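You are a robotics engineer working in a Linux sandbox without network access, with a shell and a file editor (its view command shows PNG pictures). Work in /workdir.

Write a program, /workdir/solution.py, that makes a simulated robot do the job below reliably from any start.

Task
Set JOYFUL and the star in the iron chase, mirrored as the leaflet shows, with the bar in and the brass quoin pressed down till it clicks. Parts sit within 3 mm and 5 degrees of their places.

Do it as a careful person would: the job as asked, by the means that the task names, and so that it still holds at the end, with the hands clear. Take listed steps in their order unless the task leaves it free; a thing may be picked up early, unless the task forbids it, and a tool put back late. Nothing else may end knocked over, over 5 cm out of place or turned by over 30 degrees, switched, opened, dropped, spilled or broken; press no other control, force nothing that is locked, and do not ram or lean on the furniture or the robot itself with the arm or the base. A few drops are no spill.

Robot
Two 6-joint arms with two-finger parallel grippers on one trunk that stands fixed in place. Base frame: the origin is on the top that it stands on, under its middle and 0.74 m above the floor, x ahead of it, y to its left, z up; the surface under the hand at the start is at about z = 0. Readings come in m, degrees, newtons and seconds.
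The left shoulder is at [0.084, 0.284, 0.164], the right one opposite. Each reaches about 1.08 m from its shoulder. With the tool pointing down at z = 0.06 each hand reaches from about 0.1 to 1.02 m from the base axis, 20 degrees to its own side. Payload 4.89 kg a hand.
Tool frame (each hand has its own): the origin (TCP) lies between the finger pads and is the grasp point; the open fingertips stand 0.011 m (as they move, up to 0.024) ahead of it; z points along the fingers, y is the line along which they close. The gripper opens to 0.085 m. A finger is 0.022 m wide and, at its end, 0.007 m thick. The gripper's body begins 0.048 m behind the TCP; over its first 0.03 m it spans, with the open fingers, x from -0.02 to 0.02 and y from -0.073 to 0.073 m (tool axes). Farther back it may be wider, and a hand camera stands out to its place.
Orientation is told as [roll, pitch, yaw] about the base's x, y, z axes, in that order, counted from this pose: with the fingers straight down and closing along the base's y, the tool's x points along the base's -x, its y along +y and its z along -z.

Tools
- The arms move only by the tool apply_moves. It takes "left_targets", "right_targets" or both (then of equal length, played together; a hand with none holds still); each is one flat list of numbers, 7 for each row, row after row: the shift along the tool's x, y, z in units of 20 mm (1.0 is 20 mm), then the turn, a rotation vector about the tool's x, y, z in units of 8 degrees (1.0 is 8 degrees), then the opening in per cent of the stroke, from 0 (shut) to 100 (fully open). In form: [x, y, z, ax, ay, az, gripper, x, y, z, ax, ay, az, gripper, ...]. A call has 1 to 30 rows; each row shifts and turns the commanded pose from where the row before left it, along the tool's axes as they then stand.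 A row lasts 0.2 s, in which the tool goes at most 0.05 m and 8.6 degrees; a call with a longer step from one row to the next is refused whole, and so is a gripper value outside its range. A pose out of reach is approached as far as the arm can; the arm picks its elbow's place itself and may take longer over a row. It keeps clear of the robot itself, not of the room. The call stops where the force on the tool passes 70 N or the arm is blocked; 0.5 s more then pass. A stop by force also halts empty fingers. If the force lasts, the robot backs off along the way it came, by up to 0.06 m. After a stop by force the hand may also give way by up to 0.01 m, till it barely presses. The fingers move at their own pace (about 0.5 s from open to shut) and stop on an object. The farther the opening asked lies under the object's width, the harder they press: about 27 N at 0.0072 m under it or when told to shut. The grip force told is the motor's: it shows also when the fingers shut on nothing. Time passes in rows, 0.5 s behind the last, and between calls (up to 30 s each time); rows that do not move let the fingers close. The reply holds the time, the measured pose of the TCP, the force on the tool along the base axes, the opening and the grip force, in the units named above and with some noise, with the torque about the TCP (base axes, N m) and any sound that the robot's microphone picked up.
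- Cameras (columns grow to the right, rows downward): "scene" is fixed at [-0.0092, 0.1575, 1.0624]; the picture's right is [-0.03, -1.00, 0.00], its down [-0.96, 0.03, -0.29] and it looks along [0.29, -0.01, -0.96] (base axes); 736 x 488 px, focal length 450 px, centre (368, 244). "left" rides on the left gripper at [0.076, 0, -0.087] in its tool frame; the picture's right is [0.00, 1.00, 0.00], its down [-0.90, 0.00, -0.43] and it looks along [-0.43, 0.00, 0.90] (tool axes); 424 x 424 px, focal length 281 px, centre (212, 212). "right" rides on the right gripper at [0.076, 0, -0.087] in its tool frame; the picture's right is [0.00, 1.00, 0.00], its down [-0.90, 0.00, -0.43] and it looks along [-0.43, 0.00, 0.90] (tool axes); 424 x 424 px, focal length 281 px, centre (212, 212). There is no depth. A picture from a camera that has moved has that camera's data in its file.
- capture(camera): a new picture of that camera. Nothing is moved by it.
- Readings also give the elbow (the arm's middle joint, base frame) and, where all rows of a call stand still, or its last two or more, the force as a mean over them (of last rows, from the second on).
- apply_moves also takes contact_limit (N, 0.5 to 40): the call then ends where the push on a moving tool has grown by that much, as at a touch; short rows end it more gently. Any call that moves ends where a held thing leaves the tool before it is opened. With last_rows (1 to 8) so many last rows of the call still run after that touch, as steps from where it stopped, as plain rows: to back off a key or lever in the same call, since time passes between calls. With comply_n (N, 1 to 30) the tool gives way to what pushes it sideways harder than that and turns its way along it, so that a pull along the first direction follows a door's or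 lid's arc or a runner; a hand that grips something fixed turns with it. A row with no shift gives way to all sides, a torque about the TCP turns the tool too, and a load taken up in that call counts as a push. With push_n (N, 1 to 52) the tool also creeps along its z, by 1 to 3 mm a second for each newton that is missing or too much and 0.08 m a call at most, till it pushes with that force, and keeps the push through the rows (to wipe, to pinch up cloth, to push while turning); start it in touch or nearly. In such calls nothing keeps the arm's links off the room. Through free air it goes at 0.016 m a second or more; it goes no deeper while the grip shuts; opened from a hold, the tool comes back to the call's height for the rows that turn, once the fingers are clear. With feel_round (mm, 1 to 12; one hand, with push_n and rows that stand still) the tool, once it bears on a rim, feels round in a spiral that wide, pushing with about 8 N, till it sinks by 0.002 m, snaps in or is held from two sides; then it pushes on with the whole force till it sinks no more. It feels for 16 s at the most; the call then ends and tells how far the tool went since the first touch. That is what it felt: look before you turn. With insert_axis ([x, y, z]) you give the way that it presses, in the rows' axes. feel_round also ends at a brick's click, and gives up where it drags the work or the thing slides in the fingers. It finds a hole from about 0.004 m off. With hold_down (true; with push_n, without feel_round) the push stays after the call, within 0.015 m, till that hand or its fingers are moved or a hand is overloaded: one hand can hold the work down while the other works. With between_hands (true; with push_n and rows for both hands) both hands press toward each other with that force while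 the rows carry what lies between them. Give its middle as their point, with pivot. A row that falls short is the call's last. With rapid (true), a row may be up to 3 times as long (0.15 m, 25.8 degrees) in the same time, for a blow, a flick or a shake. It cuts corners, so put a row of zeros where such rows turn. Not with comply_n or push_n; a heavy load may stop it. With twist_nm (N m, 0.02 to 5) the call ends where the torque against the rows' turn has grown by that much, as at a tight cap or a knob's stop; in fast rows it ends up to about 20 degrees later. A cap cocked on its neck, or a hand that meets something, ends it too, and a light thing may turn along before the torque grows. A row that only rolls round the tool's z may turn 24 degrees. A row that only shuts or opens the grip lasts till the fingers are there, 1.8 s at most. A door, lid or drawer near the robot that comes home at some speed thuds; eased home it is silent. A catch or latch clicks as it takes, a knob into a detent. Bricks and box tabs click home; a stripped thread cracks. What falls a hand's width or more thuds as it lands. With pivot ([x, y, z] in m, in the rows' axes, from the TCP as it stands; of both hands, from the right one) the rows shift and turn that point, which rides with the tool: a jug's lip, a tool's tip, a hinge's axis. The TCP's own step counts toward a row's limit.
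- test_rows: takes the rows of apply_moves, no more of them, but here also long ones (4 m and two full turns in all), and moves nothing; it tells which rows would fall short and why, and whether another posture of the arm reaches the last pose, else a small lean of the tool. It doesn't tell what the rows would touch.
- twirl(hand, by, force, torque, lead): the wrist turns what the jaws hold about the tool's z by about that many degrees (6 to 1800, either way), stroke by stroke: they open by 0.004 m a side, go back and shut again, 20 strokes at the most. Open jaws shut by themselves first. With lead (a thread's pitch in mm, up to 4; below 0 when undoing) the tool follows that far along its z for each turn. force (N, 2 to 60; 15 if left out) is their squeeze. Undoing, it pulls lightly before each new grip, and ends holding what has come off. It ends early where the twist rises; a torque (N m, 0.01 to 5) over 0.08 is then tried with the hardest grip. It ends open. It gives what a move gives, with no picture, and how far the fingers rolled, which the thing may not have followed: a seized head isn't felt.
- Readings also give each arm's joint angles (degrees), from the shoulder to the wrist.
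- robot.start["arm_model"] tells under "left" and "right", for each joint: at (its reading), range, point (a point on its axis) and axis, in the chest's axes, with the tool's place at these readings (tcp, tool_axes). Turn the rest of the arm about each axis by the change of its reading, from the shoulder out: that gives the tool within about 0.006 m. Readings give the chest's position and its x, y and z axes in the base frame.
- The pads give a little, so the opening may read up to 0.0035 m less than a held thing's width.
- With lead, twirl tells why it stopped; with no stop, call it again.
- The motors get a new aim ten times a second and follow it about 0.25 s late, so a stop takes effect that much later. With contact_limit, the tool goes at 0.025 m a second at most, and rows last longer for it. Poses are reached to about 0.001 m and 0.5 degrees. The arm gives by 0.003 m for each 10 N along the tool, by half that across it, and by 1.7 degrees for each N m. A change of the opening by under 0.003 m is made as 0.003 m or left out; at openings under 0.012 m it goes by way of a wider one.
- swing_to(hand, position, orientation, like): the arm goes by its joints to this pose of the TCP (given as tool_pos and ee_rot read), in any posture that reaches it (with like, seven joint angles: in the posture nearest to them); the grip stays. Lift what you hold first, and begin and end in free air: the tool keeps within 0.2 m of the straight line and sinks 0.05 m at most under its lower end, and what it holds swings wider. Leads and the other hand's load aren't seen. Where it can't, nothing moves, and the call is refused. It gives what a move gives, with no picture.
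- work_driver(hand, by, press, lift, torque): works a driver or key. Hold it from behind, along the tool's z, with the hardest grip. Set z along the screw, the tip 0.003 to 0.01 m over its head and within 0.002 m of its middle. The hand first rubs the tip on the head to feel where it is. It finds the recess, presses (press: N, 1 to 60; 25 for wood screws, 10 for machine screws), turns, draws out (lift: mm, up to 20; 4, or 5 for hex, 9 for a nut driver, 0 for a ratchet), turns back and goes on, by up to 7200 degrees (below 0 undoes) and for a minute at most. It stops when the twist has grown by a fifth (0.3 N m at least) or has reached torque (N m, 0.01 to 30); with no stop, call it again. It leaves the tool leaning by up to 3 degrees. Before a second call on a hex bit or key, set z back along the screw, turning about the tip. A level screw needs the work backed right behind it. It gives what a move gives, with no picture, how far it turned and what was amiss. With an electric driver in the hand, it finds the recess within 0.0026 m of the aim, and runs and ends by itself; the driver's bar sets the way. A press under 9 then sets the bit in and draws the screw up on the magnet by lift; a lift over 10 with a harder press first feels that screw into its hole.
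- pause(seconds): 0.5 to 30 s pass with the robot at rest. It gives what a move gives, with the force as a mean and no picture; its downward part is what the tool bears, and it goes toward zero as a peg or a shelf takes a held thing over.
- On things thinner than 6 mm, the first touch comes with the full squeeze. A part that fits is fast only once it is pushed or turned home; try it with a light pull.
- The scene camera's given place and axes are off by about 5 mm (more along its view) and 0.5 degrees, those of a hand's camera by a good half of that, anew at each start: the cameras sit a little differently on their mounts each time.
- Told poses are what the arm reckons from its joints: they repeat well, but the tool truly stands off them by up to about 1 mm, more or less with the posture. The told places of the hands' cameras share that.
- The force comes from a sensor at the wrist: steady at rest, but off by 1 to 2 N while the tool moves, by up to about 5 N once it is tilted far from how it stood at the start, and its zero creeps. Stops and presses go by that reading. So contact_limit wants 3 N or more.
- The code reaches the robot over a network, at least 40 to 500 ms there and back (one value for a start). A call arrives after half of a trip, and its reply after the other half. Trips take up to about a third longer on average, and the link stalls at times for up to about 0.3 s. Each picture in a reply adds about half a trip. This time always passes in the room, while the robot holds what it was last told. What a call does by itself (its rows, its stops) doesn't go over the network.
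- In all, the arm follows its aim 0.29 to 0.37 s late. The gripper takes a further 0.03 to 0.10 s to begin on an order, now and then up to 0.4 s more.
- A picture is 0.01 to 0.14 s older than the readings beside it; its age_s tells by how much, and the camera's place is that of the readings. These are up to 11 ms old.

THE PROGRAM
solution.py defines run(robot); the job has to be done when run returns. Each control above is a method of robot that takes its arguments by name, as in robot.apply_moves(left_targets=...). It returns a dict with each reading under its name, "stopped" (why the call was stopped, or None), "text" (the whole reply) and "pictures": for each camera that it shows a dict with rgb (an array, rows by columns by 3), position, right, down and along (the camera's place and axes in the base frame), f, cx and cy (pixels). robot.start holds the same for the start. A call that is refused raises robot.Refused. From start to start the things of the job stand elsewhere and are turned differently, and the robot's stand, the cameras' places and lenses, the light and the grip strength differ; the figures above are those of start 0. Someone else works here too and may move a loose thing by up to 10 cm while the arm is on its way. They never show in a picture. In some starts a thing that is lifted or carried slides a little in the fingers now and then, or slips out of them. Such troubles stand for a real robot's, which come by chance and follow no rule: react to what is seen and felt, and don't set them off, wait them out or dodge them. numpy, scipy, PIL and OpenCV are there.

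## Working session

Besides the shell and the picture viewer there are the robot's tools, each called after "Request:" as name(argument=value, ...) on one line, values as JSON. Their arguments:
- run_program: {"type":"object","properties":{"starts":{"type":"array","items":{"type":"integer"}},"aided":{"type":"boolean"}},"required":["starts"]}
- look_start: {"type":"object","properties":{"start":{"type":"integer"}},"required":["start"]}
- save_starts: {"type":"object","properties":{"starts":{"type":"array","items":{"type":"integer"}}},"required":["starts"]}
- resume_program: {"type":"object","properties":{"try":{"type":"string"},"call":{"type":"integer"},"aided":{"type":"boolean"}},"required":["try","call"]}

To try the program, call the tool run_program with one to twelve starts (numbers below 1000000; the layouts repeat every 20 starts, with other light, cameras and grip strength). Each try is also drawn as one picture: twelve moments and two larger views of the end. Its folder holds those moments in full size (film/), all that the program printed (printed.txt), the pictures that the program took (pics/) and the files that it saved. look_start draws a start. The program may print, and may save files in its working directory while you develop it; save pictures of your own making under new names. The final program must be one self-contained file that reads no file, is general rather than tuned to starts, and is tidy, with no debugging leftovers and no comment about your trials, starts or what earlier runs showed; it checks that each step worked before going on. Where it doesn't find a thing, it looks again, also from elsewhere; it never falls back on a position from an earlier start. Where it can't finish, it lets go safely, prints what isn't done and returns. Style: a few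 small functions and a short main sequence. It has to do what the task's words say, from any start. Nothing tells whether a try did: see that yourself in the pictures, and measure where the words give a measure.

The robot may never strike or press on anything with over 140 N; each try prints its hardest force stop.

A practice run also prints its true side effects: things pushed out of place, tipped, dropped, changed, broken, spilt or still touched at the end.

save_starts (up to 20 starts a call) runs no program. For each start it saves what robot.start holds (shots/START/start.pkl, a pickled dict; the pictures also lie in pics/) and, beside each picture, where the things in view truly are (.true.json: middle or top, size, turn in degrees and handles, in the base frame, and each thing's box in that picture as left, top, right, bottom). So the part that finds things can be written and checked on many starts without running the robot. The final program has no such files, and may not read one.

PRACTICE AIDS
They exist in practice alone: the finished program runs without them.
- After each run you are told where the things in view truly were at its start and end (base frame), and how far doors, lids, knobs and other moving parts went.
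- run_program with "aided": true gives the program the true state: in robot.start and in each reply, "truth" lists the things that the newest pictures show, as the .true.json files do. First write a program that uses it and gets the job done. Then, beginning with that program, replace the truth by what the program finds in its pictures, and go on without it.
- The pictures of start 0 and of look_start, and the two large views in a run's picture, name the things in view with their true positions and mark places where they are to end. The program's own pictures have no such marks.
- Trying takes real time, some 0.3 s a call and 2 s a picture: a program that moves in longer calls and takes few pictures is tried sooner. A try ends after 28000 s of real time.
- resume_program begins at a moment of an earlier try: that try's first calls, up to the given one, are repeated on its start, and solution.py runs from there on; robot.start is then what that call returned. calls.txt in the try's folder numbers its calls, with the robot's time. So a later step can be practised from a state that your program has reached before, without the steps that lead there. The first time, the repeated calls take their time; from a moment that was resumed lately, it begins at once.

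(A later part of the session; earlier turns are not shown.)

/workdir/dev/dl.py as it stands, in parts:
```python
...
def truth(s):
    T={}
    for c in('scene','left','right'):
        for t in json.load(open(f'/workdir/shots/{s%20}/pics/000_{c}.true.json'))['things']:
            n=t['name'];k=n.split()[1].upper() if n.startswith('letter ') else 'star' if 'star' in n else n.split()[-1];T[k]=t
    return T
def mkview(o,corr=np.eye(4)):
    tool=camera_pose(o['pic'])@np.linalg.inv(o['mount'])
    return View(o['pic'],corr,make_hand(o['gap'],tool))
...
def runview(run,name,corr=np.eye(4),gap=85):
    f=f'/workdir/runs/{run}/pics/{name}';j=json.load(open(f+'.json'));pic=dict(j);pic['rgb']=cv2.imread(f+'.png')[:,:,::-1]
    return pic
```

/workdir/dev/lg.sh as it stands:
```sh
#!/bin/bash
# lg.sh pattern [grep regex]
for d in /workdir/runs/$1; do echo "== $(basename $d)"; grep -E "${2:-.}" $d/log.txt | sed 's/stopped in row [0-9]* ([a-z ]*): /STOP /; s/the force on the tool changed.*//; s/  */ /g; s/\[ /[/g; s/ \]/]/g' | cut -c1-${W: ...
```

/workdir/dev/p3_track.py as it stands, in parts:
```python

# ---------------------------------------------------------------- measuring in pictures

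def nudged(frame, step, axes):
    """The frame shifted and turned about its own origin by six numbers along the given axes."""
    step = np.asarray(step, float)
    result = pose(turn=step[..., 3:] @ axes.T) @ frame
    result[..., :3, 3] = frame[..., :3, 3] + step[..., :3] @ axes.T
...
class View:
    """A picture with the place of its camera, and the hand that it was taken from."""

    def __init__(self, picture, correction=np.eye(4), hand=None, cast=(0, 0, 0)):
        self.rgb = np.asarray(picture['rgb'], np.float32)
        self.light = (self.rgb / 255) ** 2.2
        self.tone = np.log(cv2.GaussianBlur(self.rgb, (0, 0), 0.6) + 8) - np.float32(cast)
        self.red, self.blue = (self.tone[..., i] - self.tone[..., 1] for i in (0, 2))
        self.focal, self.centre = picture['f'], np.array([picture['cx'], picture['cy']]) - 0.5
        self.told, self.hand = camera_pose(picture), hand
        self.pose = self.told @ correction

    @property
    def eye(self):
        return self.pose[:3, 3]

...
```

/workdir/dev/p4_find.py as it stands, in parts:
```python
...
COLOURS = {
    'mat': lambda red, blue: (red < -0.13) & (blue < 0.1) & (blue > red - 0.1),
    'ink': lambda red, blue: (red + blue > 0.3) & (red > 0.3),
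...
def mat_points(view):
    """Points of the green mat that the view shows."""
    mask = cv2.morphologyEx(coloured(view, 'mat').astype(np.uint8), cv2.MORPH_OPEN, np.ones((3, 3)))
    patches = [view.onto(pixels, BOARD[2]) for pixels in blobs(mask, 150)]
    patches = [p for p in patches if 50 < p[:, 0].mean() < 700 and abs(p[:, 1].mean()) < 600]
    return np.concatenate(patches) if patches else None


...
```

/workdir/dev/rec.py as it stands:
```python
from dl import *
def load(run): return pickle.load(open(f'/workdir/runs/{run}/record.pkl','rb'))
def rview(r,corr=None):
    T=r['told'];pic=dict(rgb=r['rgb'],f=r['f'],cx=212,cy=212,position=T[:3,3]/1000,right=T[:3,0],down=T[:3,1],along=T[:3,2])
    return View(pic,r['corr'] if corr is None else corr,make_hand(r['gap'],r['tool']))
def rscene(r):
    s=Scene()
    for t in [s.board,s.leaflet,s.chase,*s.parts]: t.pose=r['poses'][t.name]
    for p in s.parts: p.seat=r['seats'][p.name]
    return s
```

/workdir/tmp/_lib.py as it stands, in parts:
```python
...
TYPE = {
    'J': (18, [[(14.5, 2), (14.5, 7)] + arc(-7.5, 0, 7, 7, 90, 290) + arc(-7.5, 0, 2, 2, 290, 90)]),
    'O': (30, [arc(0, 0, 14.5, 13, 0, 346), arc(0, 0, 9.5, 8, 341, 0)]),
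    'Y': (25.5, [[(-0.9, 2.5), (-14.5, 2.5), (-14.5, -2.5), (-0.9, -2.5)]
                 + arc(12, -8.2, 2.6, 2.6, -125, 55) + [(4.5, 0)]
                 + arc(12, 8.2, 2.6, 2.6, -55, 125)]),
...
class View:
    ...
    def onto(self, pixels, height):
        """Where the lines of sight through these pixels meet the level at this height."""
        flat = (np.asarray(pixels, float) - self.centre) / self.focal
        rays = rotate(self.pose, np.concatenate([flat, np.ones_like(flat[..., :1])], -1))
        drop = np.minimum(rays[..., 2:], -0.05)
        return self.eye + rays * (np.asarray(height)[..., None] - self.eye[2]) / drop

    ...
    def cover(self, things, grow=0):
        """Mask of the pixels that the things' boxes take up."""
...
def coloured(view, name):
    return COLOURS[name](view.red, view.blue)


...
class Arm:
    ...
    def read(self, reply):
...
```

View /workdir/tmp/a.png

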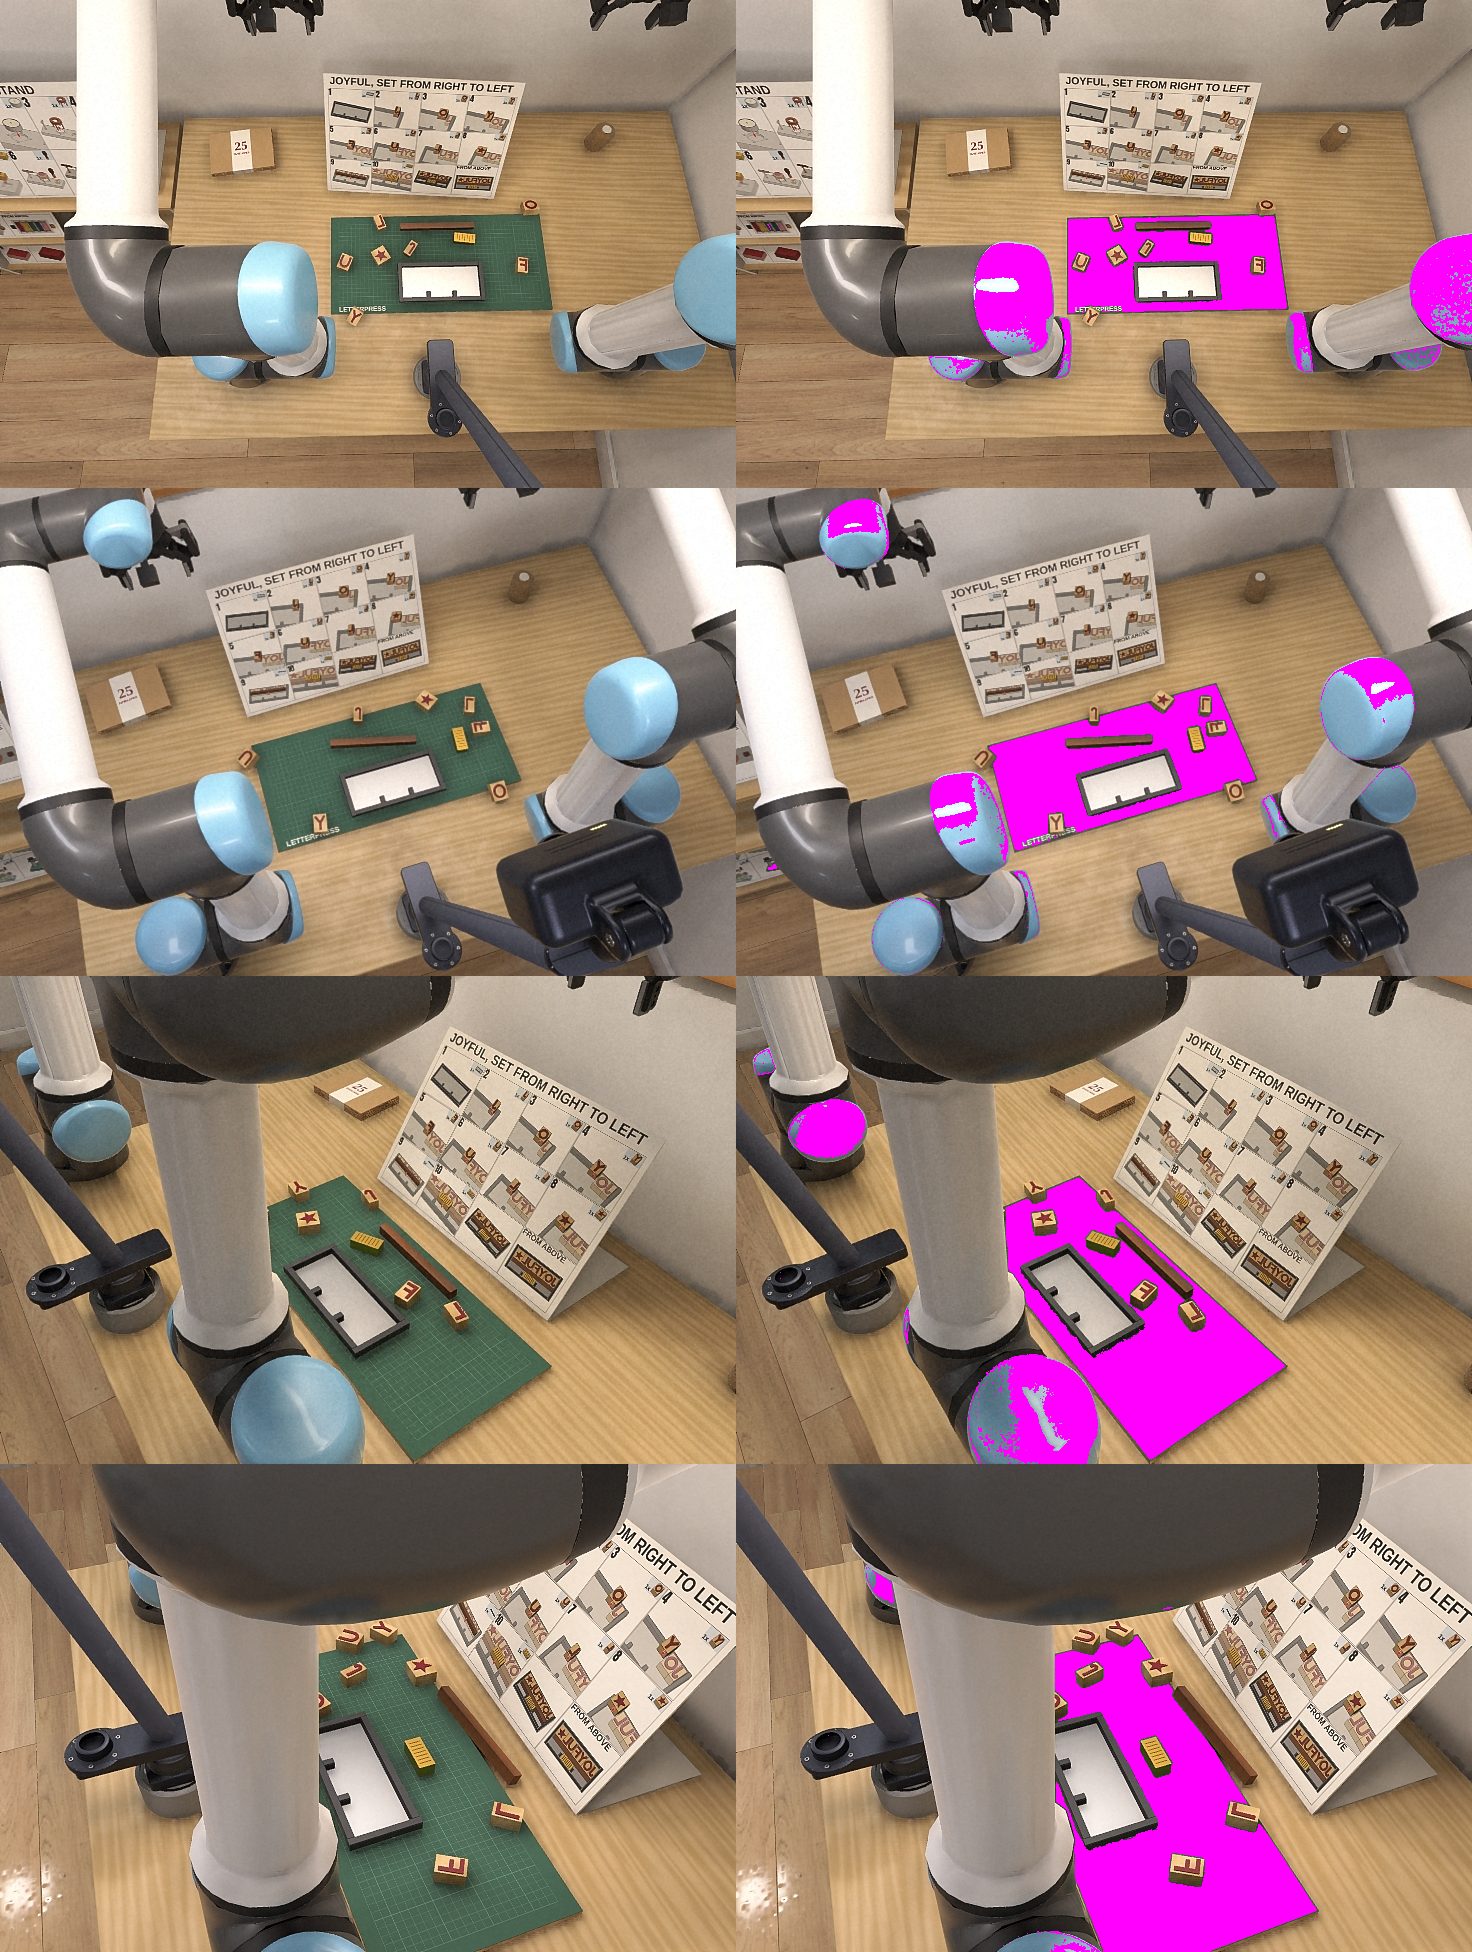

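```bash
cd /workdir && W=200 dev/lg.sh '014_start3' | grep -v -E 'LOOK|fits' | sed -n 6,75p
```

```text
 52 pick J right hold [-0. 0. 27.78] lean 0 open 32.0 like 0.78 moved [0.3 -0.9 0.01] [0. -0.01 0.01]
 55 gap 18.0 18.0
 63 chase fit 0.77 121 [215.44 -74.67 13.] -0.08 moved [-0.72 0.03 0.]
 63 in hand J fit 0.60 moved [-1.24 -0.03 -0.87] [-0. -2.28 -0.]
 64 steer [15.85 -79.2 37.65] err [-0.1 0.46 0.7] [0.2 0.12 0.28] F [0. 0. -0.4]
 66 sink 26.7 [15.65 -78.65 26.85] F [0. 0.2 -0.2]
 66 chase fit 0.72 104 [215.43 -74.69 13.] -0.09 moved [-0.02 -0.02 0.]
 66 in hand J fit 0.69 moved [-0.02 -0.02 -0.] [-0. -0. -0.]
 67 steer [16.65 -79.9 24.65] err [-0.35 -0.24 0.1] [0.2 0.11 0.29] F [0.2 0.4 -0.2]
 69 sink 16.7 [16.6 -80.34 17.05] F [0. 0.7 0.1]
 70 sink 13.7 [16.6 -80.14 13.85] F [0.1 0.2 0.]
 72 steer [18.35 -81.9 13.15] err [-0.1 0.06 -0.3] [0.2 0.01 0.29] F [-0.1 0.8 -0.2]
 73 SHORT [1.08 -0.68 -3.28] [0.3 0.4 1.2] STOP 
 73 sink 10.2 [18.35 -81.53 11.95] F [0.3 0.4 1.2]
 76 chase fit 0.77 136 [215.51 -74.68 13.] -0.18 moved [0.08 0.01 0.]
 76 SEAT J fit 0.83 score 0.83 81 [-0.1 0.3 0.] [0. -0. -0.04] free 0.89 [-0.36 0.31 0.94] [0.07 -1.45 -0.01]
 79 pick O right hold [-0. 0. 26.55] lean 0 open 50.0 like 0.66 moved [-0.46 -0.53 0.02] [-0. 0. 0.32]
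 82 gap 36.0 36.0
 87 chase fit 0.77 120 [215.67 -74.48 13.] -0.04 moved [0.16 0.2 0.]
 88 in hand O fit 0.54 moved [0.48 0.01 -1.09] [-0. -2.8 0.]
 89 steer [15.85 -54.1 37.65] err [-1.4 -0.22 0.48] [0.2 0.1 -0.15] F [-0.1 0. -0.2]
 90 align [-0.12 0.42 0.28] [-1. 0. -0.] [-0. -0. 0.] F [-0.3 0. -0.1]
 91 sink 26.6 [15.74 -53.62 26.63] F [0. 0.6 -0.1]
 92 chase fit 0.67 129 [215.85 -74.99 13.] -0.11 moved [0.19 -0.51 0.]
 92 in hand O fit 0.59 moved [0.04 0. -0.] [-0. -0. 0.]
 93 steer [16.65 -56.6 24.65] err [-1.42 -0.66 -0.22] [0.2 0.1 -0.09] F [-0.3 0.4 0.1]
 94 align [-0.1 -0.95 -0.41] [-1. 0. -0.] [-0. -0. 0.] F [-0.2 0.9 0.1]
 95 align [0.36 -0.12 -0.52] [-0. -1. -0.] [0. 0. 0.] F [-0.2 0. 0.2]
 97 sink 16.6 [16.33 -56.46 17.03] F [0.3 0. -0.2]
 98 sink 13.7 [16.43 -56.56 13.73] F [0.1 0.3 -0.3]
 99 steer [18.35 -57.8 13.15] err [-0.52 1.09 -0.21] [0.3 0.3 0.02] F [-2.8 1.5 0.2]
 101 SHORT [1.01 -1.07 -2.72] [-0.8 0.8 0.5] STOP 
 101 sink 10.2 [17.82 -56.75 12.63] F [-0.8 0.8 0.5]
 103 chase fit 0.70 201 [216.13 -74.75 13.] -0.05 moved [0.28 0.25 0.]
 103 SEAT O fit 0.66 score 0.66 113 [0.22 1.04 0.] [-0. 0. 0.04] free 0.71 [0.19 1.22 1.36] [-1.16 -0.23 0.12]
 107 pick Y right hold [-2.5 0. 26.55] lean 0 open 50.0 like 0.68 moved [-0.69 -0.97 0.01] [-0.01 -0. 0.22]
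 110 gap 36.0 36.0
 115 chase fit 0.64 168 [215.98 -74.55 13.01] 0.02 moved [-0.15 0.2 0.]
 115 in hand Y fit 0.59 moved [0.89 -0.01 0.] [-0. 0. -0.]
 116 steer [15.85 -25.65 37.65] err [-1.23 -0.12 0.01] [0.18 0.2 0.08] F [-0.2 0.7 0.2]
 117 align [0.13 0.52 0.01] [-1. -0. -0.] [0. -0. 0.] F [-0.5 0.4 0.1]
 118 sink 26.6 [15.62 -25.67 27.26] F [-0.4 0.3 0.]
 119 chase fit 0.58 191 [215.9 -74.7 13.01] -0.09 moved [-0.09 -0.16 0.]
 119 in hand Y fit 0.56 moved [-0.02 -0. -0.01] [-0. 0. -0.]
 120 steer [16.65 -27.95 24.65] err [-0.7 -0.55 -0.49] [0.19 0.2 0.19] F [0. 0.5 -0.2]
 121 align [0.36 -0.81 -0.39] [-1. 0. -0.] [-0. -0. 0.] F [-0.3 0.4 -0.2]
 122 align [0.46 0.29 -0.39] [-0. -1. -0.] [0. 0. 0.] F [-0.1 0. -0.4]
 124 sink 16.6 [17.15 -27.9 16.66] F [-0.5 0.3 0.1]
 125 sink 13.6 [17.09 -27.6 13.96] F [-0.4 0.7 2.]
 126 steer [18.35 -29.95 13.15] err [-0.7 1. 0.71] [0.29 0.2 0.19] F [-2.9 3.9 6.]
 128 SHORT [0.04 0.15 -4.55] [-0.3 1.4 2.] STOP 
 128 sink 10.1 [17.65 -29. 13.86] F [-0.3 1.4 2.]
 130 chase fit 0.65 271 [215.79 -75.29 13.01] -0.00 moved [-0.1 -0.58 0.]
 130 SEAT Y fit 0.70 score 0.70 85 [0.29 1.49 -0.] [-0. 0. 0.23] free 0.77 [0.25 1.66 1.15] [-1.28 -0.11 0.15]
 133 pick F right hold [-2.5 0. 26.55] lean 0 open 50.0 like 0.81 moved [-0.17 -1.01 0.01] [-0.01 -0. 0.04]
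 136 gap 36.0 36.0
 141 chase fit 0.66 260 [215.89 -75.16 13.01] -0.01 moved [0.1 0.13 0.]
 141 in hand F fit 0.58 moved [-0.39 0.01 -0.] [-0. -0.01 0.]
 142 steer [16.05 -1.3 37.65] err [-1.39 0.45 1.] [0.07 -0.1 -0.09] F [0.3 0.4 0.]
 143 align [-0.37 -0.03 0.8] [-1. 0. -0.] [-0. -0. 0.] F [0.3 0.3 -0.5]
 144 sink 26.6 [16.06 -1.05 26.25] F [-0.2 0.2 0.1]
 145 chase fit 0.61 247 [215.82 -74.6 13.01] -0.05 moved [-0.07 0.56 0.]
 145 in hand F fit 0.56 moved [1.04 -0. -1.22] [-0. -6.18 -0.]
 146 steer [16.65 -3.1 24.65] err [-0.76 -0.86 0.26] [-0.11 0. -0.04] F [0.3 0.3 -0.1]
 147 align [0.74 0.02 -0.04] [-1. -1. -0.] [0. -0. 0.] F [0.1 0.1 0.1]
 148 align [-0.46 0.32 0.16] [1. -0. 0.] [0. 0. -0.] F [0.3 -0.1 -0.3]
 150 sink 16.6 [16.49 -2.66 16.41] F [-0.1 -0.4 0.2]
 151 sink 13.7 [16.39 -2.57 13.51] F [0.8 -0.1 0.]
 152 steer [18.35 -5.6 13.15] err [-0.36 0.63 0.86] [0.09 0. -0.04] F [-0.6 3.3 0.7]
 154 SHORT [1.64 -0.34 -2.83] [0. 1.6 0.9] STOP 
```

```bash
cd /workdir && W=200 dev/lg.sh '013_start1' | grep -v -E 'LOOK|fits' | sed -n 4,50p; ls shots | tr '\n' ' '; cat shots/3/pics/000_scene.true.json | head -c 1500
```

```text
 41 survey J:[366. 69. 19.]122/0/0.86 O:[227. -287. 19.]180/0/0.78 Y:[140. 91. 18.]-36/20/0.68 F:[322. -323. 19.]149/0/0.80 U:[135. 28. 17.]169/18/0.63 L:[362. -244. 19.]156/0/0.84 star:[308. 9. 19.]-
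 46 pick J right hold [-0. 0. 27.78] lean 0 open 32.0 like 0.83 moved [-1.25 0.21 0.01] [-0. -0.01 -0.12]
 49 gap 18.1 18.0
 54 chase fit 0.78 123 [214.89 -124.62 13.88] -0.23 moved [0.02 0.72 0.05]
 55 in hand J fit 0.71 moved [-0.34 -0.05 -0.94] [0.15 -1.01 -0.22]
 56 steer [16.9 -80.25 37.65] err [-0.59 -0.7 -0.02] [-0.27 -0.05 -0.09] F [0.5 0. 0.] None
 57 steer [16.9 -80.25 26.65] err [0.46 0.44 -0.12] [0.23 0.05 -0.1] F [-0.1 -0.1 0.2] None
 58 chase fit 0.85 104 [214.57 -124.83 13.88] -0.07 moved [-0.32 -0.21 0.]
 58 in hand J fit 0.71 moved [-0.02 -0. 0.01] [0.1 -0.06 -0.1]
 59 steer [16.6 -80. 24.65] err [-0.07 1.02 -0.43] [-0.17 -0.11 0.15] F [0.3 -0.1 0.] None
 61 steer [16.6 -80. 13.65] err [-0.02 -0.68 -0.03] [-0.17 -0.01 0.15] F [0. -0.5 0.1] None
 62 steer [18.35 -81.85 13.15] err [0.68 0.37 0.47] [-0.17 -0.11 0.15] F [-0.7 -0.2 -0.6] None
 63 SHORT [0.83 0.11 -3.2] [-0.4 -0.6 1.] STOP 
 63 touch [0.39 0.37 0.07] [-0.4 -0.6 1.]
 66 chase fit 0.85 135 [214.89 -124.67 14.12] -0.10 moved [0.31 0.16 0.24]
 66 SEAT J fit 0.90 81 [-0.02 0.34 0.53] [-0.1 -1.01 0.11]
 69 pick O right hold [-2.5 0. 28.93] lean 15 open 50.0 like 0.69 moved [-0.34 0.62 0.01] [-0. -0. -0.46]
 72 gap 35.9 36.0
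 76 chase fit 0.83 103 [214.59 -125.67 14.25] -0.23 moved [-0.3 -1. 0.12]
 76 in hand O fit 0.67 moved [-0. -0.05 -1.94] [-0.73 0.03 -0.26]
 77 steer [16.9 -55.45 37.65] err [0.6 1.61 -0.31] [-0.42 -0.05 -0.16] F [0.1 0. 0.7] None
 79 steer [16.9 -55.45 26.65] err [0.01 0.38 0.03] [0.08 -0.05 -0.16] F [0.3 -0.4 0.] None
 79 chase fit 0.73 97 [214.44 -125.34 14.17] -0.18 moved [-0.15 0.33 -0.07]
 79 in hand O fit 0.67 moved [0.01 0.01 -0.07] [-0.1 0.02 -0.11]
 81 steer [16.6 -55.55 24.65] err [0.45 0.12 0.13] [0.48 -0.03 0.19] F [0. -0.1 -0.6] None
 82 steer [16.6 -55.55 13.65] err [-0.15 0.54 -0.22] [-0.02 -0.03 0.19] F [0. 0. -0.6] None
 83 steer [18.35 -57.7 13.15] err [0.21 0.7 0.08] [-0.02 -0.03 0.19] F [0.1 0.2 0.1] None
 85 SHORT [-0.16 0.16 -3.07] [-0.3 1.1 0.2] STOP 
 85 touch [0.41 0.8 0.88] [-0.3 1.1 0.2]
 88 chase fit 0.84 145 [214.29 -125.43 14.1] -0.01 moved [-0.15 -0.09 -0.07]
 88 SEAT O fit 0.87 79 [-0.19 0.58 1.05] [-0.43 1.18 -179.94]
 100 pick Y left hold [0. 0. 28.93] lean 18 open 50.0 like 0.65 moved [0.4 0. 0.42] [-1.51 -0.72 -0.19]
 103 gap 35.9 36.0
 108 chase fit 0.76 131 [215.53 -125.17 13.69] -0.22 moved [1.24 0.27 -0.41]
 109 in hand Y fit 0.57 moved [0.48 0.19 -2.43] [-2.09 -0.33 -0.29]
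 110 steer [16.9 -27.4 37.65] err [-0.03 -0.75 -0.28] [-0.08 0.04 -0.16] F [0. 0.2 -0.9] None
 111 steer [16.9 -27.4 26.65] err [-0.13 0.65 -0.18] [-0.08 0.04 -0.16] F [0. 0.9 -0.8] None
 112 chase fit 0.68 185 [215.91 -125.33 13.91] -0.21 moved [0.38 -0.16 0.23]
 112 in hand Y fit 0.53 moved [-0.11 -0.06 0.37] [0.63 -0.06 -0.17]
 113 steer [16.6 -27.4 24.65] err [-0.12 0.28 0.3] [0.05 -0.02 0.26] F [-0.7 0.9 -0.7] None
 114 steer [16.6 -27.4 13.65] err [-0.77 0.27 1.4] [0.05 -0.02 -0.24] F [-0.2 0.7 0.4] None
 116 steer [18.35 -29.8 13.15] err [-1.06 1.47 -0.22] [0.25 0.08 -0.27] F [-2. 6.5 2.] None
 117 SHORT [1.62 -1.5 -4.99] [-0.7 4.9 1.2] STOP 
 117 touch [-1.07 1.47 2.36] [-0.7 4.9 1.2]
 120 chase fit 0.70 269 [215.97 -125.39 13.86] -0.21 moved [0.06 -0.07 -0.06]
 120 SEAT Y fit 0.69 97 [-0.69 1.72 1.3] [-2.3 0.28 0.3]
 124 pick F left hold [-2.5 0. 26.55] lean 0 open 50.0 like 0.79 moved [0.49 1.99 0.02] [-0.01 0. 0.49]
0 1 10 11 12 13 14 15 16 17 18 2 3 4 5 6 7 8 9 {"time_s": 0.0, "things": [{"name": "letter j block", "centre": [0.274, 0.106, 0.02], "size": [0.018, 0.036, 0.023], "yaw": 106.0, "tilt": 0, "foot_top_z": [0.008, 0.031], "box": [340, 198, 367, 225]}, {"name": "letter o block", "centre": [0.201, 0.064, 0.02], "size": [0.03, 0.036, 0.023], "yaw": -163.0, "tilt": 0, "foot_top_z": [0.008, 0.031], "box": [299, 226, 332, 259]}, {"name": "letter y block", "centre": [0.352, 0.183, 0.02], "size": [0.026, 0.036, 0.023], "yaw": 31.0, "tilt": 0, "foot_top_z": [0.008, 0.031], "box": [370, 156, 398, 183]}, {"name": "letter f block", "centre": [0.266, -0.243, 0.02], "size": [0.023, 0.036, 0.023], "yaw": -121.0, "tilt": 0, "foot_top_z": [0.008, 0.031], "box": [433, 390, 468, 422]}, {"name": "letter u block", "centre": [0.295, 0.182, 0.02], "size": [0.028, 0.036, 0.023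], "yaw": 47.0, "tilt": 0, "foot_top_z": [0.008, 0.031], "box": [336, 165, 364, 191]}, {"name": "letter l block", "centre": [0.362, -0.2, 0.02], "size": [0.02, 0.036, 0.023], "yaw": -128.0, "tilt": 0, "foot_top_z": [0.008, 0.031], "box": [489, 338, 524, 368]}, {"name": "star block", "centre": [0.371, 0.078, 0.02], "size": [0.034, 0.036, 0.023], "yaw": -180.0, "tilt": 0, "foot_top_z": [0.008, 0.031], "box": [406, 193, 437, 223]}, {"name": "spacing bar", "centre": [0.394, -0.059, 0.014], "size": [0.18, 0.014, 0.018], "yaw": 97.0, "tilt": 20, "foot_top_z": [0.0, 0.029], "box": [437, 222, 522, 321]}, {"name": "brass quoin", "centre": [0.301, -0.075, 0.019], "size": [0.05, 0.022, 0
```

```bash
cd /workdir && cat dev/t5.py | head -60; cat dev/x_collect.py | head -50
```

```text
from dl import *
C=pickle.load(open('tmp/C.pkl','rb'));ims=[]
B={0:(265,-25),1:(265,-125),2:(315,-25),3:(265,-75),8:(315,-25),10:(315,-175),11:(315,-75),13:(315,-25),14:(315,-75),18:(265,-25),6:(215,-75)}
for f in sorted(glob.glob('runs/009_start*/views.pkl')):
    s=int(re.search(r'start(\d+)',f)[1]);O=pickle.load(open(f,'rb'));T=truth(s);b=B[s%20]
    if len(sys.argv)>1 and str(s) not in sys.argv:continue
    sv=[o for o in O if o['tag']=='survey'];S=Scene();t0=time.time()
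    sv.sort(key=lambda o:(abs(o['pic']['position'][1]*1e3-b[1])>50,o['side']=='left'))
    v=mkview(sv[0]);ok=S.find_board(v),S.find_leaflet(v),S.find_chase(v)
    L=T['leaflet'];lp=place(np.linalg.inv(pose(np.array(L['centre'])*1e3,(0,0,L['yaw']+90))),S.leaflet.pose[:3,3])
    print(s,np.array(ok)*1,'board',S.board.pose[:2,3]-b,'%.1f'%heading(S.board.pose),'chase',S.chase.pose[:3,3]-(b[0]-50,b[1],13),'%.1f'%heading(S.chase.pose),'leaf',lp[:2],'%.1f'%(heading(S.leaflet.pose)-L['yaw']-90),'%.0f'%S.leaflet.boxes[0][1][1],'t %.1f'%(time.time()-t0))
    S.board.pose=pose((*b,8));S.chase.pose=pose((b[0]-50,b[1],13));t0=time.time()
    V=[mkview(o,C[s,o['side']]) for o in sv[:1]+[o for o in sv if abs(o['pic']['position'][1]*1e3-b[1])>50]]
    S.find_parts(V,S.parts);out=[]
    for p in S.parts:
        t=T.get(p.name)
        if p.pose is None:out.append(p.name+':LOST');continue
        if not t:out.append(p.name+':?');continue
        e=np.linalg.norm(p.pose[:3,3]-np.array(t['centre'])*1e3);dy=(heading(p.pose)-t['yaw']-90+180)%360-180
        if p.name in('O','bar','quoin'):dy=(dy+90)%180-90
        out.append('%s:%.2f/%.1f/%.0f/%.0f'%(p.name,p.likeness,e,dy,angle(p.pose[:3,2],Z)-t['tilt']))
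    print('   ',*out,'t %.1f'%(time.time()-t0))
    ims.append(draw(V[0],S.parts+[S.chase],boxes=[V[0].hand]))
sheet(ims[:4],2)


def run(robot):
    import pickle
    log=open('log.txt','w');out=[]
    arms=[Arm(robot,s) for s in('right','left')]
    sv=View(robot.start['pictures']['scene'])
    l=np.log(sv.rgb+10);m=(l[...,1]-l[...,0]>.2)&(l[...,1]-l[...,2]>.02)
    m=cv2.morphologyEx(m.astype('u1'),cv2.MORPH_OPEN,np.ones((3,3)))
    P=sv.onto(np.argwhere(m)[:,::-1],8);P=P[(P[:,0]>50)&(P[:,0]<550)&(abs(P[:,1])<500)]
    c=np.percentile(P,[2,98],axis=0).mean(0);print('board',c.round(),file=log)
    def go(a,T,rest=0):
        ok=a.move(T,rest=rest)
        if not ok:print('SHORT',a.side,T[:3,3].round(),a.reply['text'][:300],file=log)
    def shot(a,tag):
        p=robot.capture(camera=a.side)['pictures'][a.side]
        out.append(dict(tag=tag,side=a.side,pic=p,gap=a.gap,mount=a.mount))
    def aimed(at,dist,yaw,pitch,a):
        T=pointing((0,0,0),yaw,pitch);C=T@a.mount
        return shifted(T,at-dist*C[:3,2]-C[:3,3])
    park=lambda a:pointing((560,a.outward*286,450))
    for a in arms: go(a,shifted(a.aim,(0,0,400-a.aim[2,3])))
    for a in arms: go(a,park(a))
    truth=[t for t in robot.start.get('truth',[]) if 'letterpress board' in t['name']]
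    if truth:c=np.array(truth[0]['centre'])*1000
    c[2]=8
    def visit(a,T,tag):
        if a.wrist_joints(T) is not None and a.reaches(a.path(a.aim,T)):go(a,T,2);shot(a,tag)
        else:print('no',tag,a.side,T[:3,3].round(),a.wrist_joints(T) is None,file=log)
    for a in arms[::-1]:
        for dy in(170,0,-170): visit(a,aimed(c+(110,dy*a.outward,0),385,0,25,a),'survey')
        ch=c+(-50,0,5)
        go(a,pointing(ch+(50,0,300)))
        for at,yaw,pitch in(((0,45,90),-90,0),((40,-20,70),0,20),((0,45,90),0,0),((0,-45,90),90,0)):
            visit(a,pointing(ch+at,yaw,pitch),'cal')
        for yaw,pitch in((90,40),(90,-15),(-90,-15),(-90,40)): visit(a,aimed(ch,200,yaw,pitch,a),'cal2')
        go(a,shifted(a.aim,(0,0,380-a.aim[2,3])));go(a,park(a))
    for o in out:o['pic']=dict(o['pic'],rgb=np.asarray(o['pic']['rgb'],np.uint8))
    pickle.dump(out,open('views.pkl','wb'));log.close()
```

```bash
cd /workdir && cat > dev/t8.py <<'EOF'
from rec import *
def stats(tag,v):
    m=cv2.erode(coloured(v,'mat').astype('u1'),np.ones((5,5)))>0
    P=v.onto(np.dstack(np.indices(m.shape)[::-1]),0)
    tb=(P[...,0]<140)&(P[...,0]>100)&(abs(P[...,1])<200)&~m
    pp=(P[...,0]>520)&~v.cover([v.hand],4)&(abs(P[...,1]+50)<120)&(v.tone[...,1]>4.5)
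    f=lambda k:'%5.2f %5.2f %3.0f'%(np.median(v.red[k]),np.median(v.blue[k]),np.median(v.rgb[...,1][k])) if k.any() else '-'
    print(tag.ljust(16),'mat',f(m),' table',f(tb),' paper',f(pp))
for f in sorted(glob.glob('runs/009_start*/views.pkl')):
    O=pickle.load(open(f,'rb'))
    for side in('left','right'):
        sv=[o for o in O if o['tag']=='survey' and o['side']==side]
        stats(f[5:16]+side[0],mkview(sv[len(sv)//2]))
for run in ('014_start0','014_start2','014_start4'):
    R=load(run)
    for r in R[:6:3]: stats(run+r['side'][0],rview(r))
EOF
export OMP_NUM_THREADS=1; python dev/t8.py
```

```text
009_start20l     mat -0.29 -0.14 113  table  0.19 -0.26 180  paper  0.08 -0.04 163
009_start20r     mat -0.32 -0.15 118  table  0.16 -0.27 193  paper  0.05 -0.05 181
009_start21l     mat -0.33 -0.12  90  table  0.15 -0.23 147  paper  0.03 -0.02 155
009_start21r     mat -0.37 -0.10  98  table  0.11 -0.22 161  paper -0.01 -0.01 183
009_start22l     mat -0.33 -0.14  98  table  0.17 -0.30 161  paper  0.05 -0.04 166
009_start22r     mat -0.35 -0.13 101  table  0.15 -0.28 153  paper  0.03 -0.04 162
009_start23l     mat -0.37 -0.13 102  table  0.12 -0.27 168  paper  0.00 -0.04 157
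009_start23r     mat -0.38 -0.12  75  table  0.12 -0.27 124  paper -0.01 -0.03 122
009_start28l     mat -0.33 -0.19  97  table  0.16 -0.34 171  paper  0.04 -0.09 131
009_start28r     mat -0.33 -0.18 105  table  0.16 -0.33 172  paper  0.04 -0.09 139
009_start30l     mat -0.27 -0.19  93  table  0.22 -0.36 152  paper  0.10 -0.11 141
009_start30r     mat -0.33 -0.17  96  table  0.17 -0.34 160  paper  0.05 -0.09 138
009_start31l     mat -0.34 -0.18 111  table  0.15 -0.29 185  paper  0.03 -0.07 182
009_start31r     mat -0.40 -0.15 135  table  0.09 -0.27 212  paper -0.03 -0.04 211
009_start33l     mat -0.34 -0.18 105  table  0.15 -0.31 174  paper  0.03 -0.08 164
009_start33r     mat -0.37 -0.16 101  table  0.13 -0.30 159  paper  0.01 -0.06 141
009_start34l     mat -0.31 -0.16  92  table  0.17 -0.27 158  paper  0.06 -0.06 147
009_start34r     mat -0.30 -0.19 130  table  0.16 -0.30 214  paper  0.07 -0.09 182
009_start38l     mat -0.27 -0.20  97  table  0.21 -0.32 164  paper  0.09 -0.10 144
009_start38r     mat -0.29 -0.20 113  table  0.20 -0.32 183  paper  0.07 -0.09 151
014_start0r      mat -0.33 -0.17  81  table  0.16 -0.32 140  paper  0.04 -0.07 128
014_start0l      mat -0.32 -0.17 102  table  0.17 -0.31 167  paper  0.04 -0.07 193
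014_start2r      mat -0.33 -0.14 100  table  0.16 -0.27 162  paper  0.04 -0.04 147
014_start2l      mat -0.32 -0.15  99  table  0.17 -0.28 169  paper  0.04 -0.05 154
014_start4r      mat -0.22 -0.25  85  table  0.27 -0.42 145  paper  0.13 -0.15 129
014_start4l      mat -0.30 -0.20  87  table  0.18 -0.35 152  paper  0.06 -0.09 148
```

```bash
cd /workdir && python - <<'EOF'
import re
p='dev/p3_track.py';s=open(p).read()
old=s[s.index("    def __init__(self, picture, correction=np.eye(4), hand=None, cast"):s.index("        self.focal, self.centre = picture['f']")]
new='''    def __init__(self, picture, correction=np.eye(4), hand=None):
        self.rgb = np.asarray(picture['rgb'], np.float32)
        self.light = (self.rgb / 255) ** 2.2
        self.tone = np.log(cv2.GaussianBlur(self.rgb, (0, 0), 0.6) + 8)
        self.red, self.blue = (self.tone[..., i] - self.tone[..., 1] for i in (0, 2))
        mat = (self.red < -0.13) & (self.blue < -0.02) & (self.tone[..., 1] > 3.9)
        if mat.mean() > 0.02:
            self.red -= np.median(self.red[mat]) - MAT_RED
            self.blue -= np.median(self.blue[mat]) - MAT_BLUE
'''
s=s.replace(old,new)
s=s.replace('''    """A picture with the place of its camera, and the hand that it was taken from."""
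''','''    """A picture with the place of its camera, and the hand that it was taken from.

    Red and blue are told as logarithms of their ratio to green, freed of the camera's colour cast.
    """
''')
s=s.replace('''measuring in pictures

''','''measuring in pictures

MAT_RED, MAT_BLUE = -0.33, -0.16


''')
open(p,'w').write(s)
p='dev/p4_find.py';s=open(p).read()
s=s.replace("'mat': lambda red, blue: (red < -0.13) & (blue < 0.1) & (blue > red - 0.1),","'mat': lambda red, blue: (red < -0.13) & (blue < -0.05) & (blue > red - 0.1),")
open(p,'w').write(s)
EOF
cat > dev/t8.py <<'EOF'
from rec import *
B={}
for s in range(19):
    st=pickle.load(open(f'shots/{s}/start.pkl','rb'));v=View(st['pictures']['scene']);T=truth(s)
    pts=mat_points(v);b=np.array(T['board']['centre'])*1e3
    print(s,b[:2],(np.percentile(pts,[2,98],axis=0).mean(0)-b)[:2].round(), 'leaf',T['leaflet']['centre'],T['leaflet']['yaw'],[(k,t['tilt']) for k,t in T.items() if t.get('tilt') and k!='leaflet'])
for run in ('014_start0','014_start2','014_start4','014_start3'):
    f=sorted(glob.glob(f'/workdir/runs/{run}/pics/*_scene.png'))[1];v=View(runview(run,f.split('/')[-1][:-4]))
    print(np.percentile(mat_points(v),[2,98],axis=0).mean(0))
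print(T['leaflet'],T.keys())
EOF
export OMP_NUM_THREADS=1; python dev/t8.py; python dev/t5.py | cut -c1-250
```

```text
0 [265. -25.] [-11.   4.] leaf [0.54, 0.027, 0.133] -94.0 [('O', 20), ('Y', 20)]
20 [1 1 1] board [0.3 0.6] 0.5 chase [ 0.56 -1.11  0.  ] 0.5 leaf [-97.26  13.64] -0.5 218 t 1.4
    J:0.88/2.1/-0/0 O:0.79/1.8/0/-1 Y:0.68/2.3/-3/-0 F:0.82/2.6/-1/0 U:0.87/2.0/0/0 L:0.91/1.9/-0/0 star:0.90/2.0/-0/0 bar:0.89/1.7/0/0 quoin:0.70/2.6/-0/0 t 4.2
21 [1 1 1] board [4.51 2.95] -0.0 chase [4.52 2.21 0.  ] 0.0 leaf [-92.14  25.89] 0.0 232 t 1.4
    J:0.79/2.3/-0/0 O:0.86/2.5/-0/0 Y:0.64/2.8/-3/-1 F:0.91/2.4/-0/0 U:0.61/3.2/-1/-0 L:0.89/2.1/0/0 star:0.78/2.1/0/0 bar:0.86/1.7/-0/0 quoin:0.72/1.6/0/0 t 3.7
22 [1 1 1] board [-1.14 -3.33] 0.1 chase [-1.17 -2.91  0.  ] 0.1 leaf [-96.54  25.48] -0.5 235 t 1.4
    J:0.77/3.0/0/2 O:0.61/3.4/0/2 Y:0.78/2.3/-0/0 F:0.65/4.8/-0/0 U:0.72/3.4/2/-2 L:0.73/4.8/-0/0 star:0.89/3.4/-1/3 bar:0.67/2.5/-0/0 quoin:0.70/3.9/-1/0 t 5.7
23 [1 1 1] board [ 0.74 -1.04] -0.4 chase [ 0.63 -0.93  0.  ] -0.4 leaf [-92.7   11.59] -1.5 217 t 1.5
    J:0.84/2.1/-1/0 O:0.81/2.4/0/0 Y:0.79/2.0/-1/0 F:0.82/2.6/-1/0 U:0.80/2.0/-0/0 L:0.80/2.2/-0/0 star:0.92/2.0/0/0 bar:0.79/1.7/0/-1 quoin:0.67/1.8/-0/0 t 5.1
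28 [1 1 1] board [-0.63  2.88] -0.3 chase [0.11 3.43 0.  ] -0.4 leaf [-99.08  -8.7 ] -0.5 228 t 1.4
    J:0.82/2.2/-0/0 O:0.76/1.9/0/0 Y:0.73/2.2/-0/0 F:0.78/1.8/-1/0 U:0.60/1.4/1/-1 L:0.72/2.2/0/0 star:0.80/2.2/1/0 bar:0.89/1.7/0/0 quoin:0.63/1.7/1/0 t 5.3
30 [1 1 1] board [2.49 4.36] 0.1 chase [2.16 4.27 0.  ] 0.3 leaf [-90.52  49.26] 0.0 250 t 1.5
    J:0.60/1.5/96/0 O:0.80/2.7/0/0 Y:0.76/2.0/0/0 F:0.84/2.4/0/0 U:0.64/2.2/-0/0 L:0.86/2.5/1/0 star:0.69/2.2/0/0 bar:0.91/1.7/0/0 quoin:0.56/1.9/1/0 t 12.3
31 [1 1 1] board [1.3 1.8] 0.4 chase [1.49 0.91 0.  ] 0.4 leaf [-95.08 -21.44] 0.5 241 t 1.4
    J:0.70/2.3/-1/0 O:0.84/2.0/-1/0 Y:0.67/2.7/-1/0 F:0.75/2.0/145/0 U:0.66/2.8/-1/0 L:0.75/2.1/0/0 star:0.70/2.0/0/0 bar:0.62/1.2/-0/0 quoin:0.56/1.3/-0/0 t 17.7
33 [1 1 1] board [ 4.43 -1.43] -0.3 chase [ 3.5  -1.47  0.  ] -0.1 leaf [-88.83   3.18] 0.0 208 t 1.3
    J:0.68/1.4/-0/0 O:0.74/2.1/-3/-1 Y:0.78/1.4/-0/0 F:0.75/2.0/-0/0 U:0.70/1.4/-0/0 L:0.72/1.6/-0/2 star:0.81/1.6/0/0 bar:0.87/0.8/-0/0 quoin:0.72/1.0/-0/0 t 2.5
34 [1 1 1] board [-0.25 -0.07] 0.1 chase [-0.05 -0.85  0.  ] 0.2 leaf [-94.92   5.27] -0.5 213 t 1.3
    J:0.75/2.3/0/0 O:0.72/4.2/-0/0 Y:0.67/3.5/-3/-3 F:0.80/2.9/-0/0 U:0.63/2.8/-1/0 L:0.88/2.8/1/0 star:0.78/2.4/-0/0 bar:0.60/1.5/-1/0 quoin:0.65/2.8/-1/0 t 9.0
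38 [1 1 1] board [5.57 1.06] 0.3 chase [5.76 0.78 0.  ] 0.2 leaf [-90.8  -18.19] 0.5 233 t 1.4
    J:0.65/2.2/-1/0 O:0.64/2.9/-0/-2 Y:0.73/2.3/-0/0 F:0.78/2.3/0/0 U:0.61/3.3/-0/-2 L:0.77/2.2/-0/0 star:0.84/2.1/-0/0 bar:0.87/1.6/0/0 quoin:0.61/2.6/2/3 t 5.9Traceback (most recent call last):
  File "/workdir/dev/t8.py", line 5, in <module>
    pts=mat_points(v);b=np.array(T['board']['centre'])*1e3
                                 ~^^^^^^^^^
KeyError: 'board'
```

```bash
cd /workdir && cat > dev/t8.py <<'EOF'
from rec import *
for s in range(19):
    st=pickle.load(open(f'shots/{s}/start.pkl','rb'));v=View(st['pictures']['scene']);T=truth(s)
    pts=mat_points(v);b=np.array(T['board']['centre'])*1e3 if 'board' in T else np.array(T['chase']['centre'])*1e3+(50,0,0) if 'chase' in T else np.zeros(3)
    print(s,b[:2],None if pts is None else (np.percentile(pts,[2,98],axis=0).mean(0)-b)[:2].round(), 'leaf',T['leaflet']['centre'],T['leaflet']['yaw'],[(k,t['tilt']) for k,t in T.items() if t.get('tilt') and k!='leaflet'],'missing',[k for k in [*TYPE,'bar','quoin'] if k not in T])
for run in ('014_start0','014_start2','014_start4','014_start3'):
    f=sorted(glob.glob(f'/workdir/runs/{run}/pics/*_scene.png'))[1];v=View(runview(run,f.split('/')[-1][:-4]))
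    print(np.percentile(mat_points(v),[2,98],axis=0).mean(0))
print(T['leaflet'],T.keys())
EOF
export OMP_NUM_THREADS=1; python dev/t8.py; cat dev/t6.py | head -40
```

```text
0 [265. -25.] [-11.   4.] leaf [0.54, 0.027, 0.133] -94.0 [('O', 20), ('Y', 20)] missing []
1 [0. 0.] [ 268. -113.] leaf [0.538, -0.1, 0.133] -95.0 [('Y', 21), ('U', 18)] missing []
2 [0. 0.] [302. -11.] leaf [0.606, 0.02, 0.133] -88.0 [('O', 19), ('U', 16)] missing []
3 [265. -75.] [ 1. -8.] leaf [0.548, -0.009, 0.133] -90.0 [('bar', 20)] missing []
4 [0. 0.] [ 308. -183.] leaf [0.583, -0.164, 0.133] -89.0 [] missing ['O', 'U']
5 [315. -25.] [-8. 43.] leaf [0.579, 0.043, 0.133] -90.0 [] missing []
6 [215. -75.] [-1. -2.] leaf [0.483, 0.053, 0.133] -94.0 [('F', 20)] missing []
7 [315. -75.] [ -3. -10.] leaf [0.577, -0.072, 0.133] -87.0 [('O', 15)] missing []
8 [315. -25.] [13. 10.] leaf [0.596, -0.087, 0.133] -95.0 [('U', 23)] missing []
9 [ 315. -125.] [-14.   6.] leaf [0.591, -0.103, 0.133] -87.0 [('L', 20)] missing []
10 [ 315. -175.] [-3. -8.] leaf [0.59, -0.164, 0.133] -84.0 [('J', 90)] missing []
11 [315. -75.] [-8. 14.] leaf [0.586, -0.107, 0.133] -95.0 [('F', 90)] missing []
12 [ 315. -125.] [-13.  -2.] leaf [0.603, -0.053, 0.133] -93.0 [] missing []
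13 [315. -25.] [-5. -1.] leaf [0.587, -0.001, 0.133] -97.0 [('O', 22)] missing []
14 [315. -75.] [ 1. 32.] leaf [0.601, -0.076, 0.133] -90.0 [('Y', 17)] missing []
15 [ 315. -125.] [-3.  4.] leaf [0.576, -0.07, 0.133] -93.0 [('U', 24)] missing []
16 [315. -25.] [8. 3.] leaf [0.576, 0.048, 0.133] -93.0 [] missing []
17 [315. -75.] [ -0. -11.] leaf [0.569, 0.032, 0.133] -91.0 [] missing []
18 [265. -25.] [-3.  8.] leaf [0.533, -0.061, 0.133] -90.0 [('O', 16), ('U', 17)] missing []
[253.78 -21.25   8.  ]
[302.41 -11.32   8.  ]
[ 307.36 -179.26    8.  ]
[268.01 -85.69   8.  ]
{'name': 'greeting in type leaflet', 'centre': [0.533, -0.061, 0.133], 'size': [0.42, 0.193, 0.265], 'yaw': -90.0, 'tilt': 0, 'foot_top_z': [0.0, 0.265], 'box': [0, 30, 424, 283]} dict_keys(['J', 'O', 'Y', 'F', 'U', 'L', 'star', 'bar', 'quoin', 'leaflet', 'pack', 'board'])
from dl import *
ims=[]
for s in (30,31):
    O=pickle.load(open(f'runs/009_start{s}/views.pkl','rb'))
    for o in O:
        if o['tag']=='survey':
            print(s,o['side'],np.round(np.array(o['pic']['position'])*1e3))
            ims.append(draw(mkview(o),[],sc=1))
sheet(ims,5)
```

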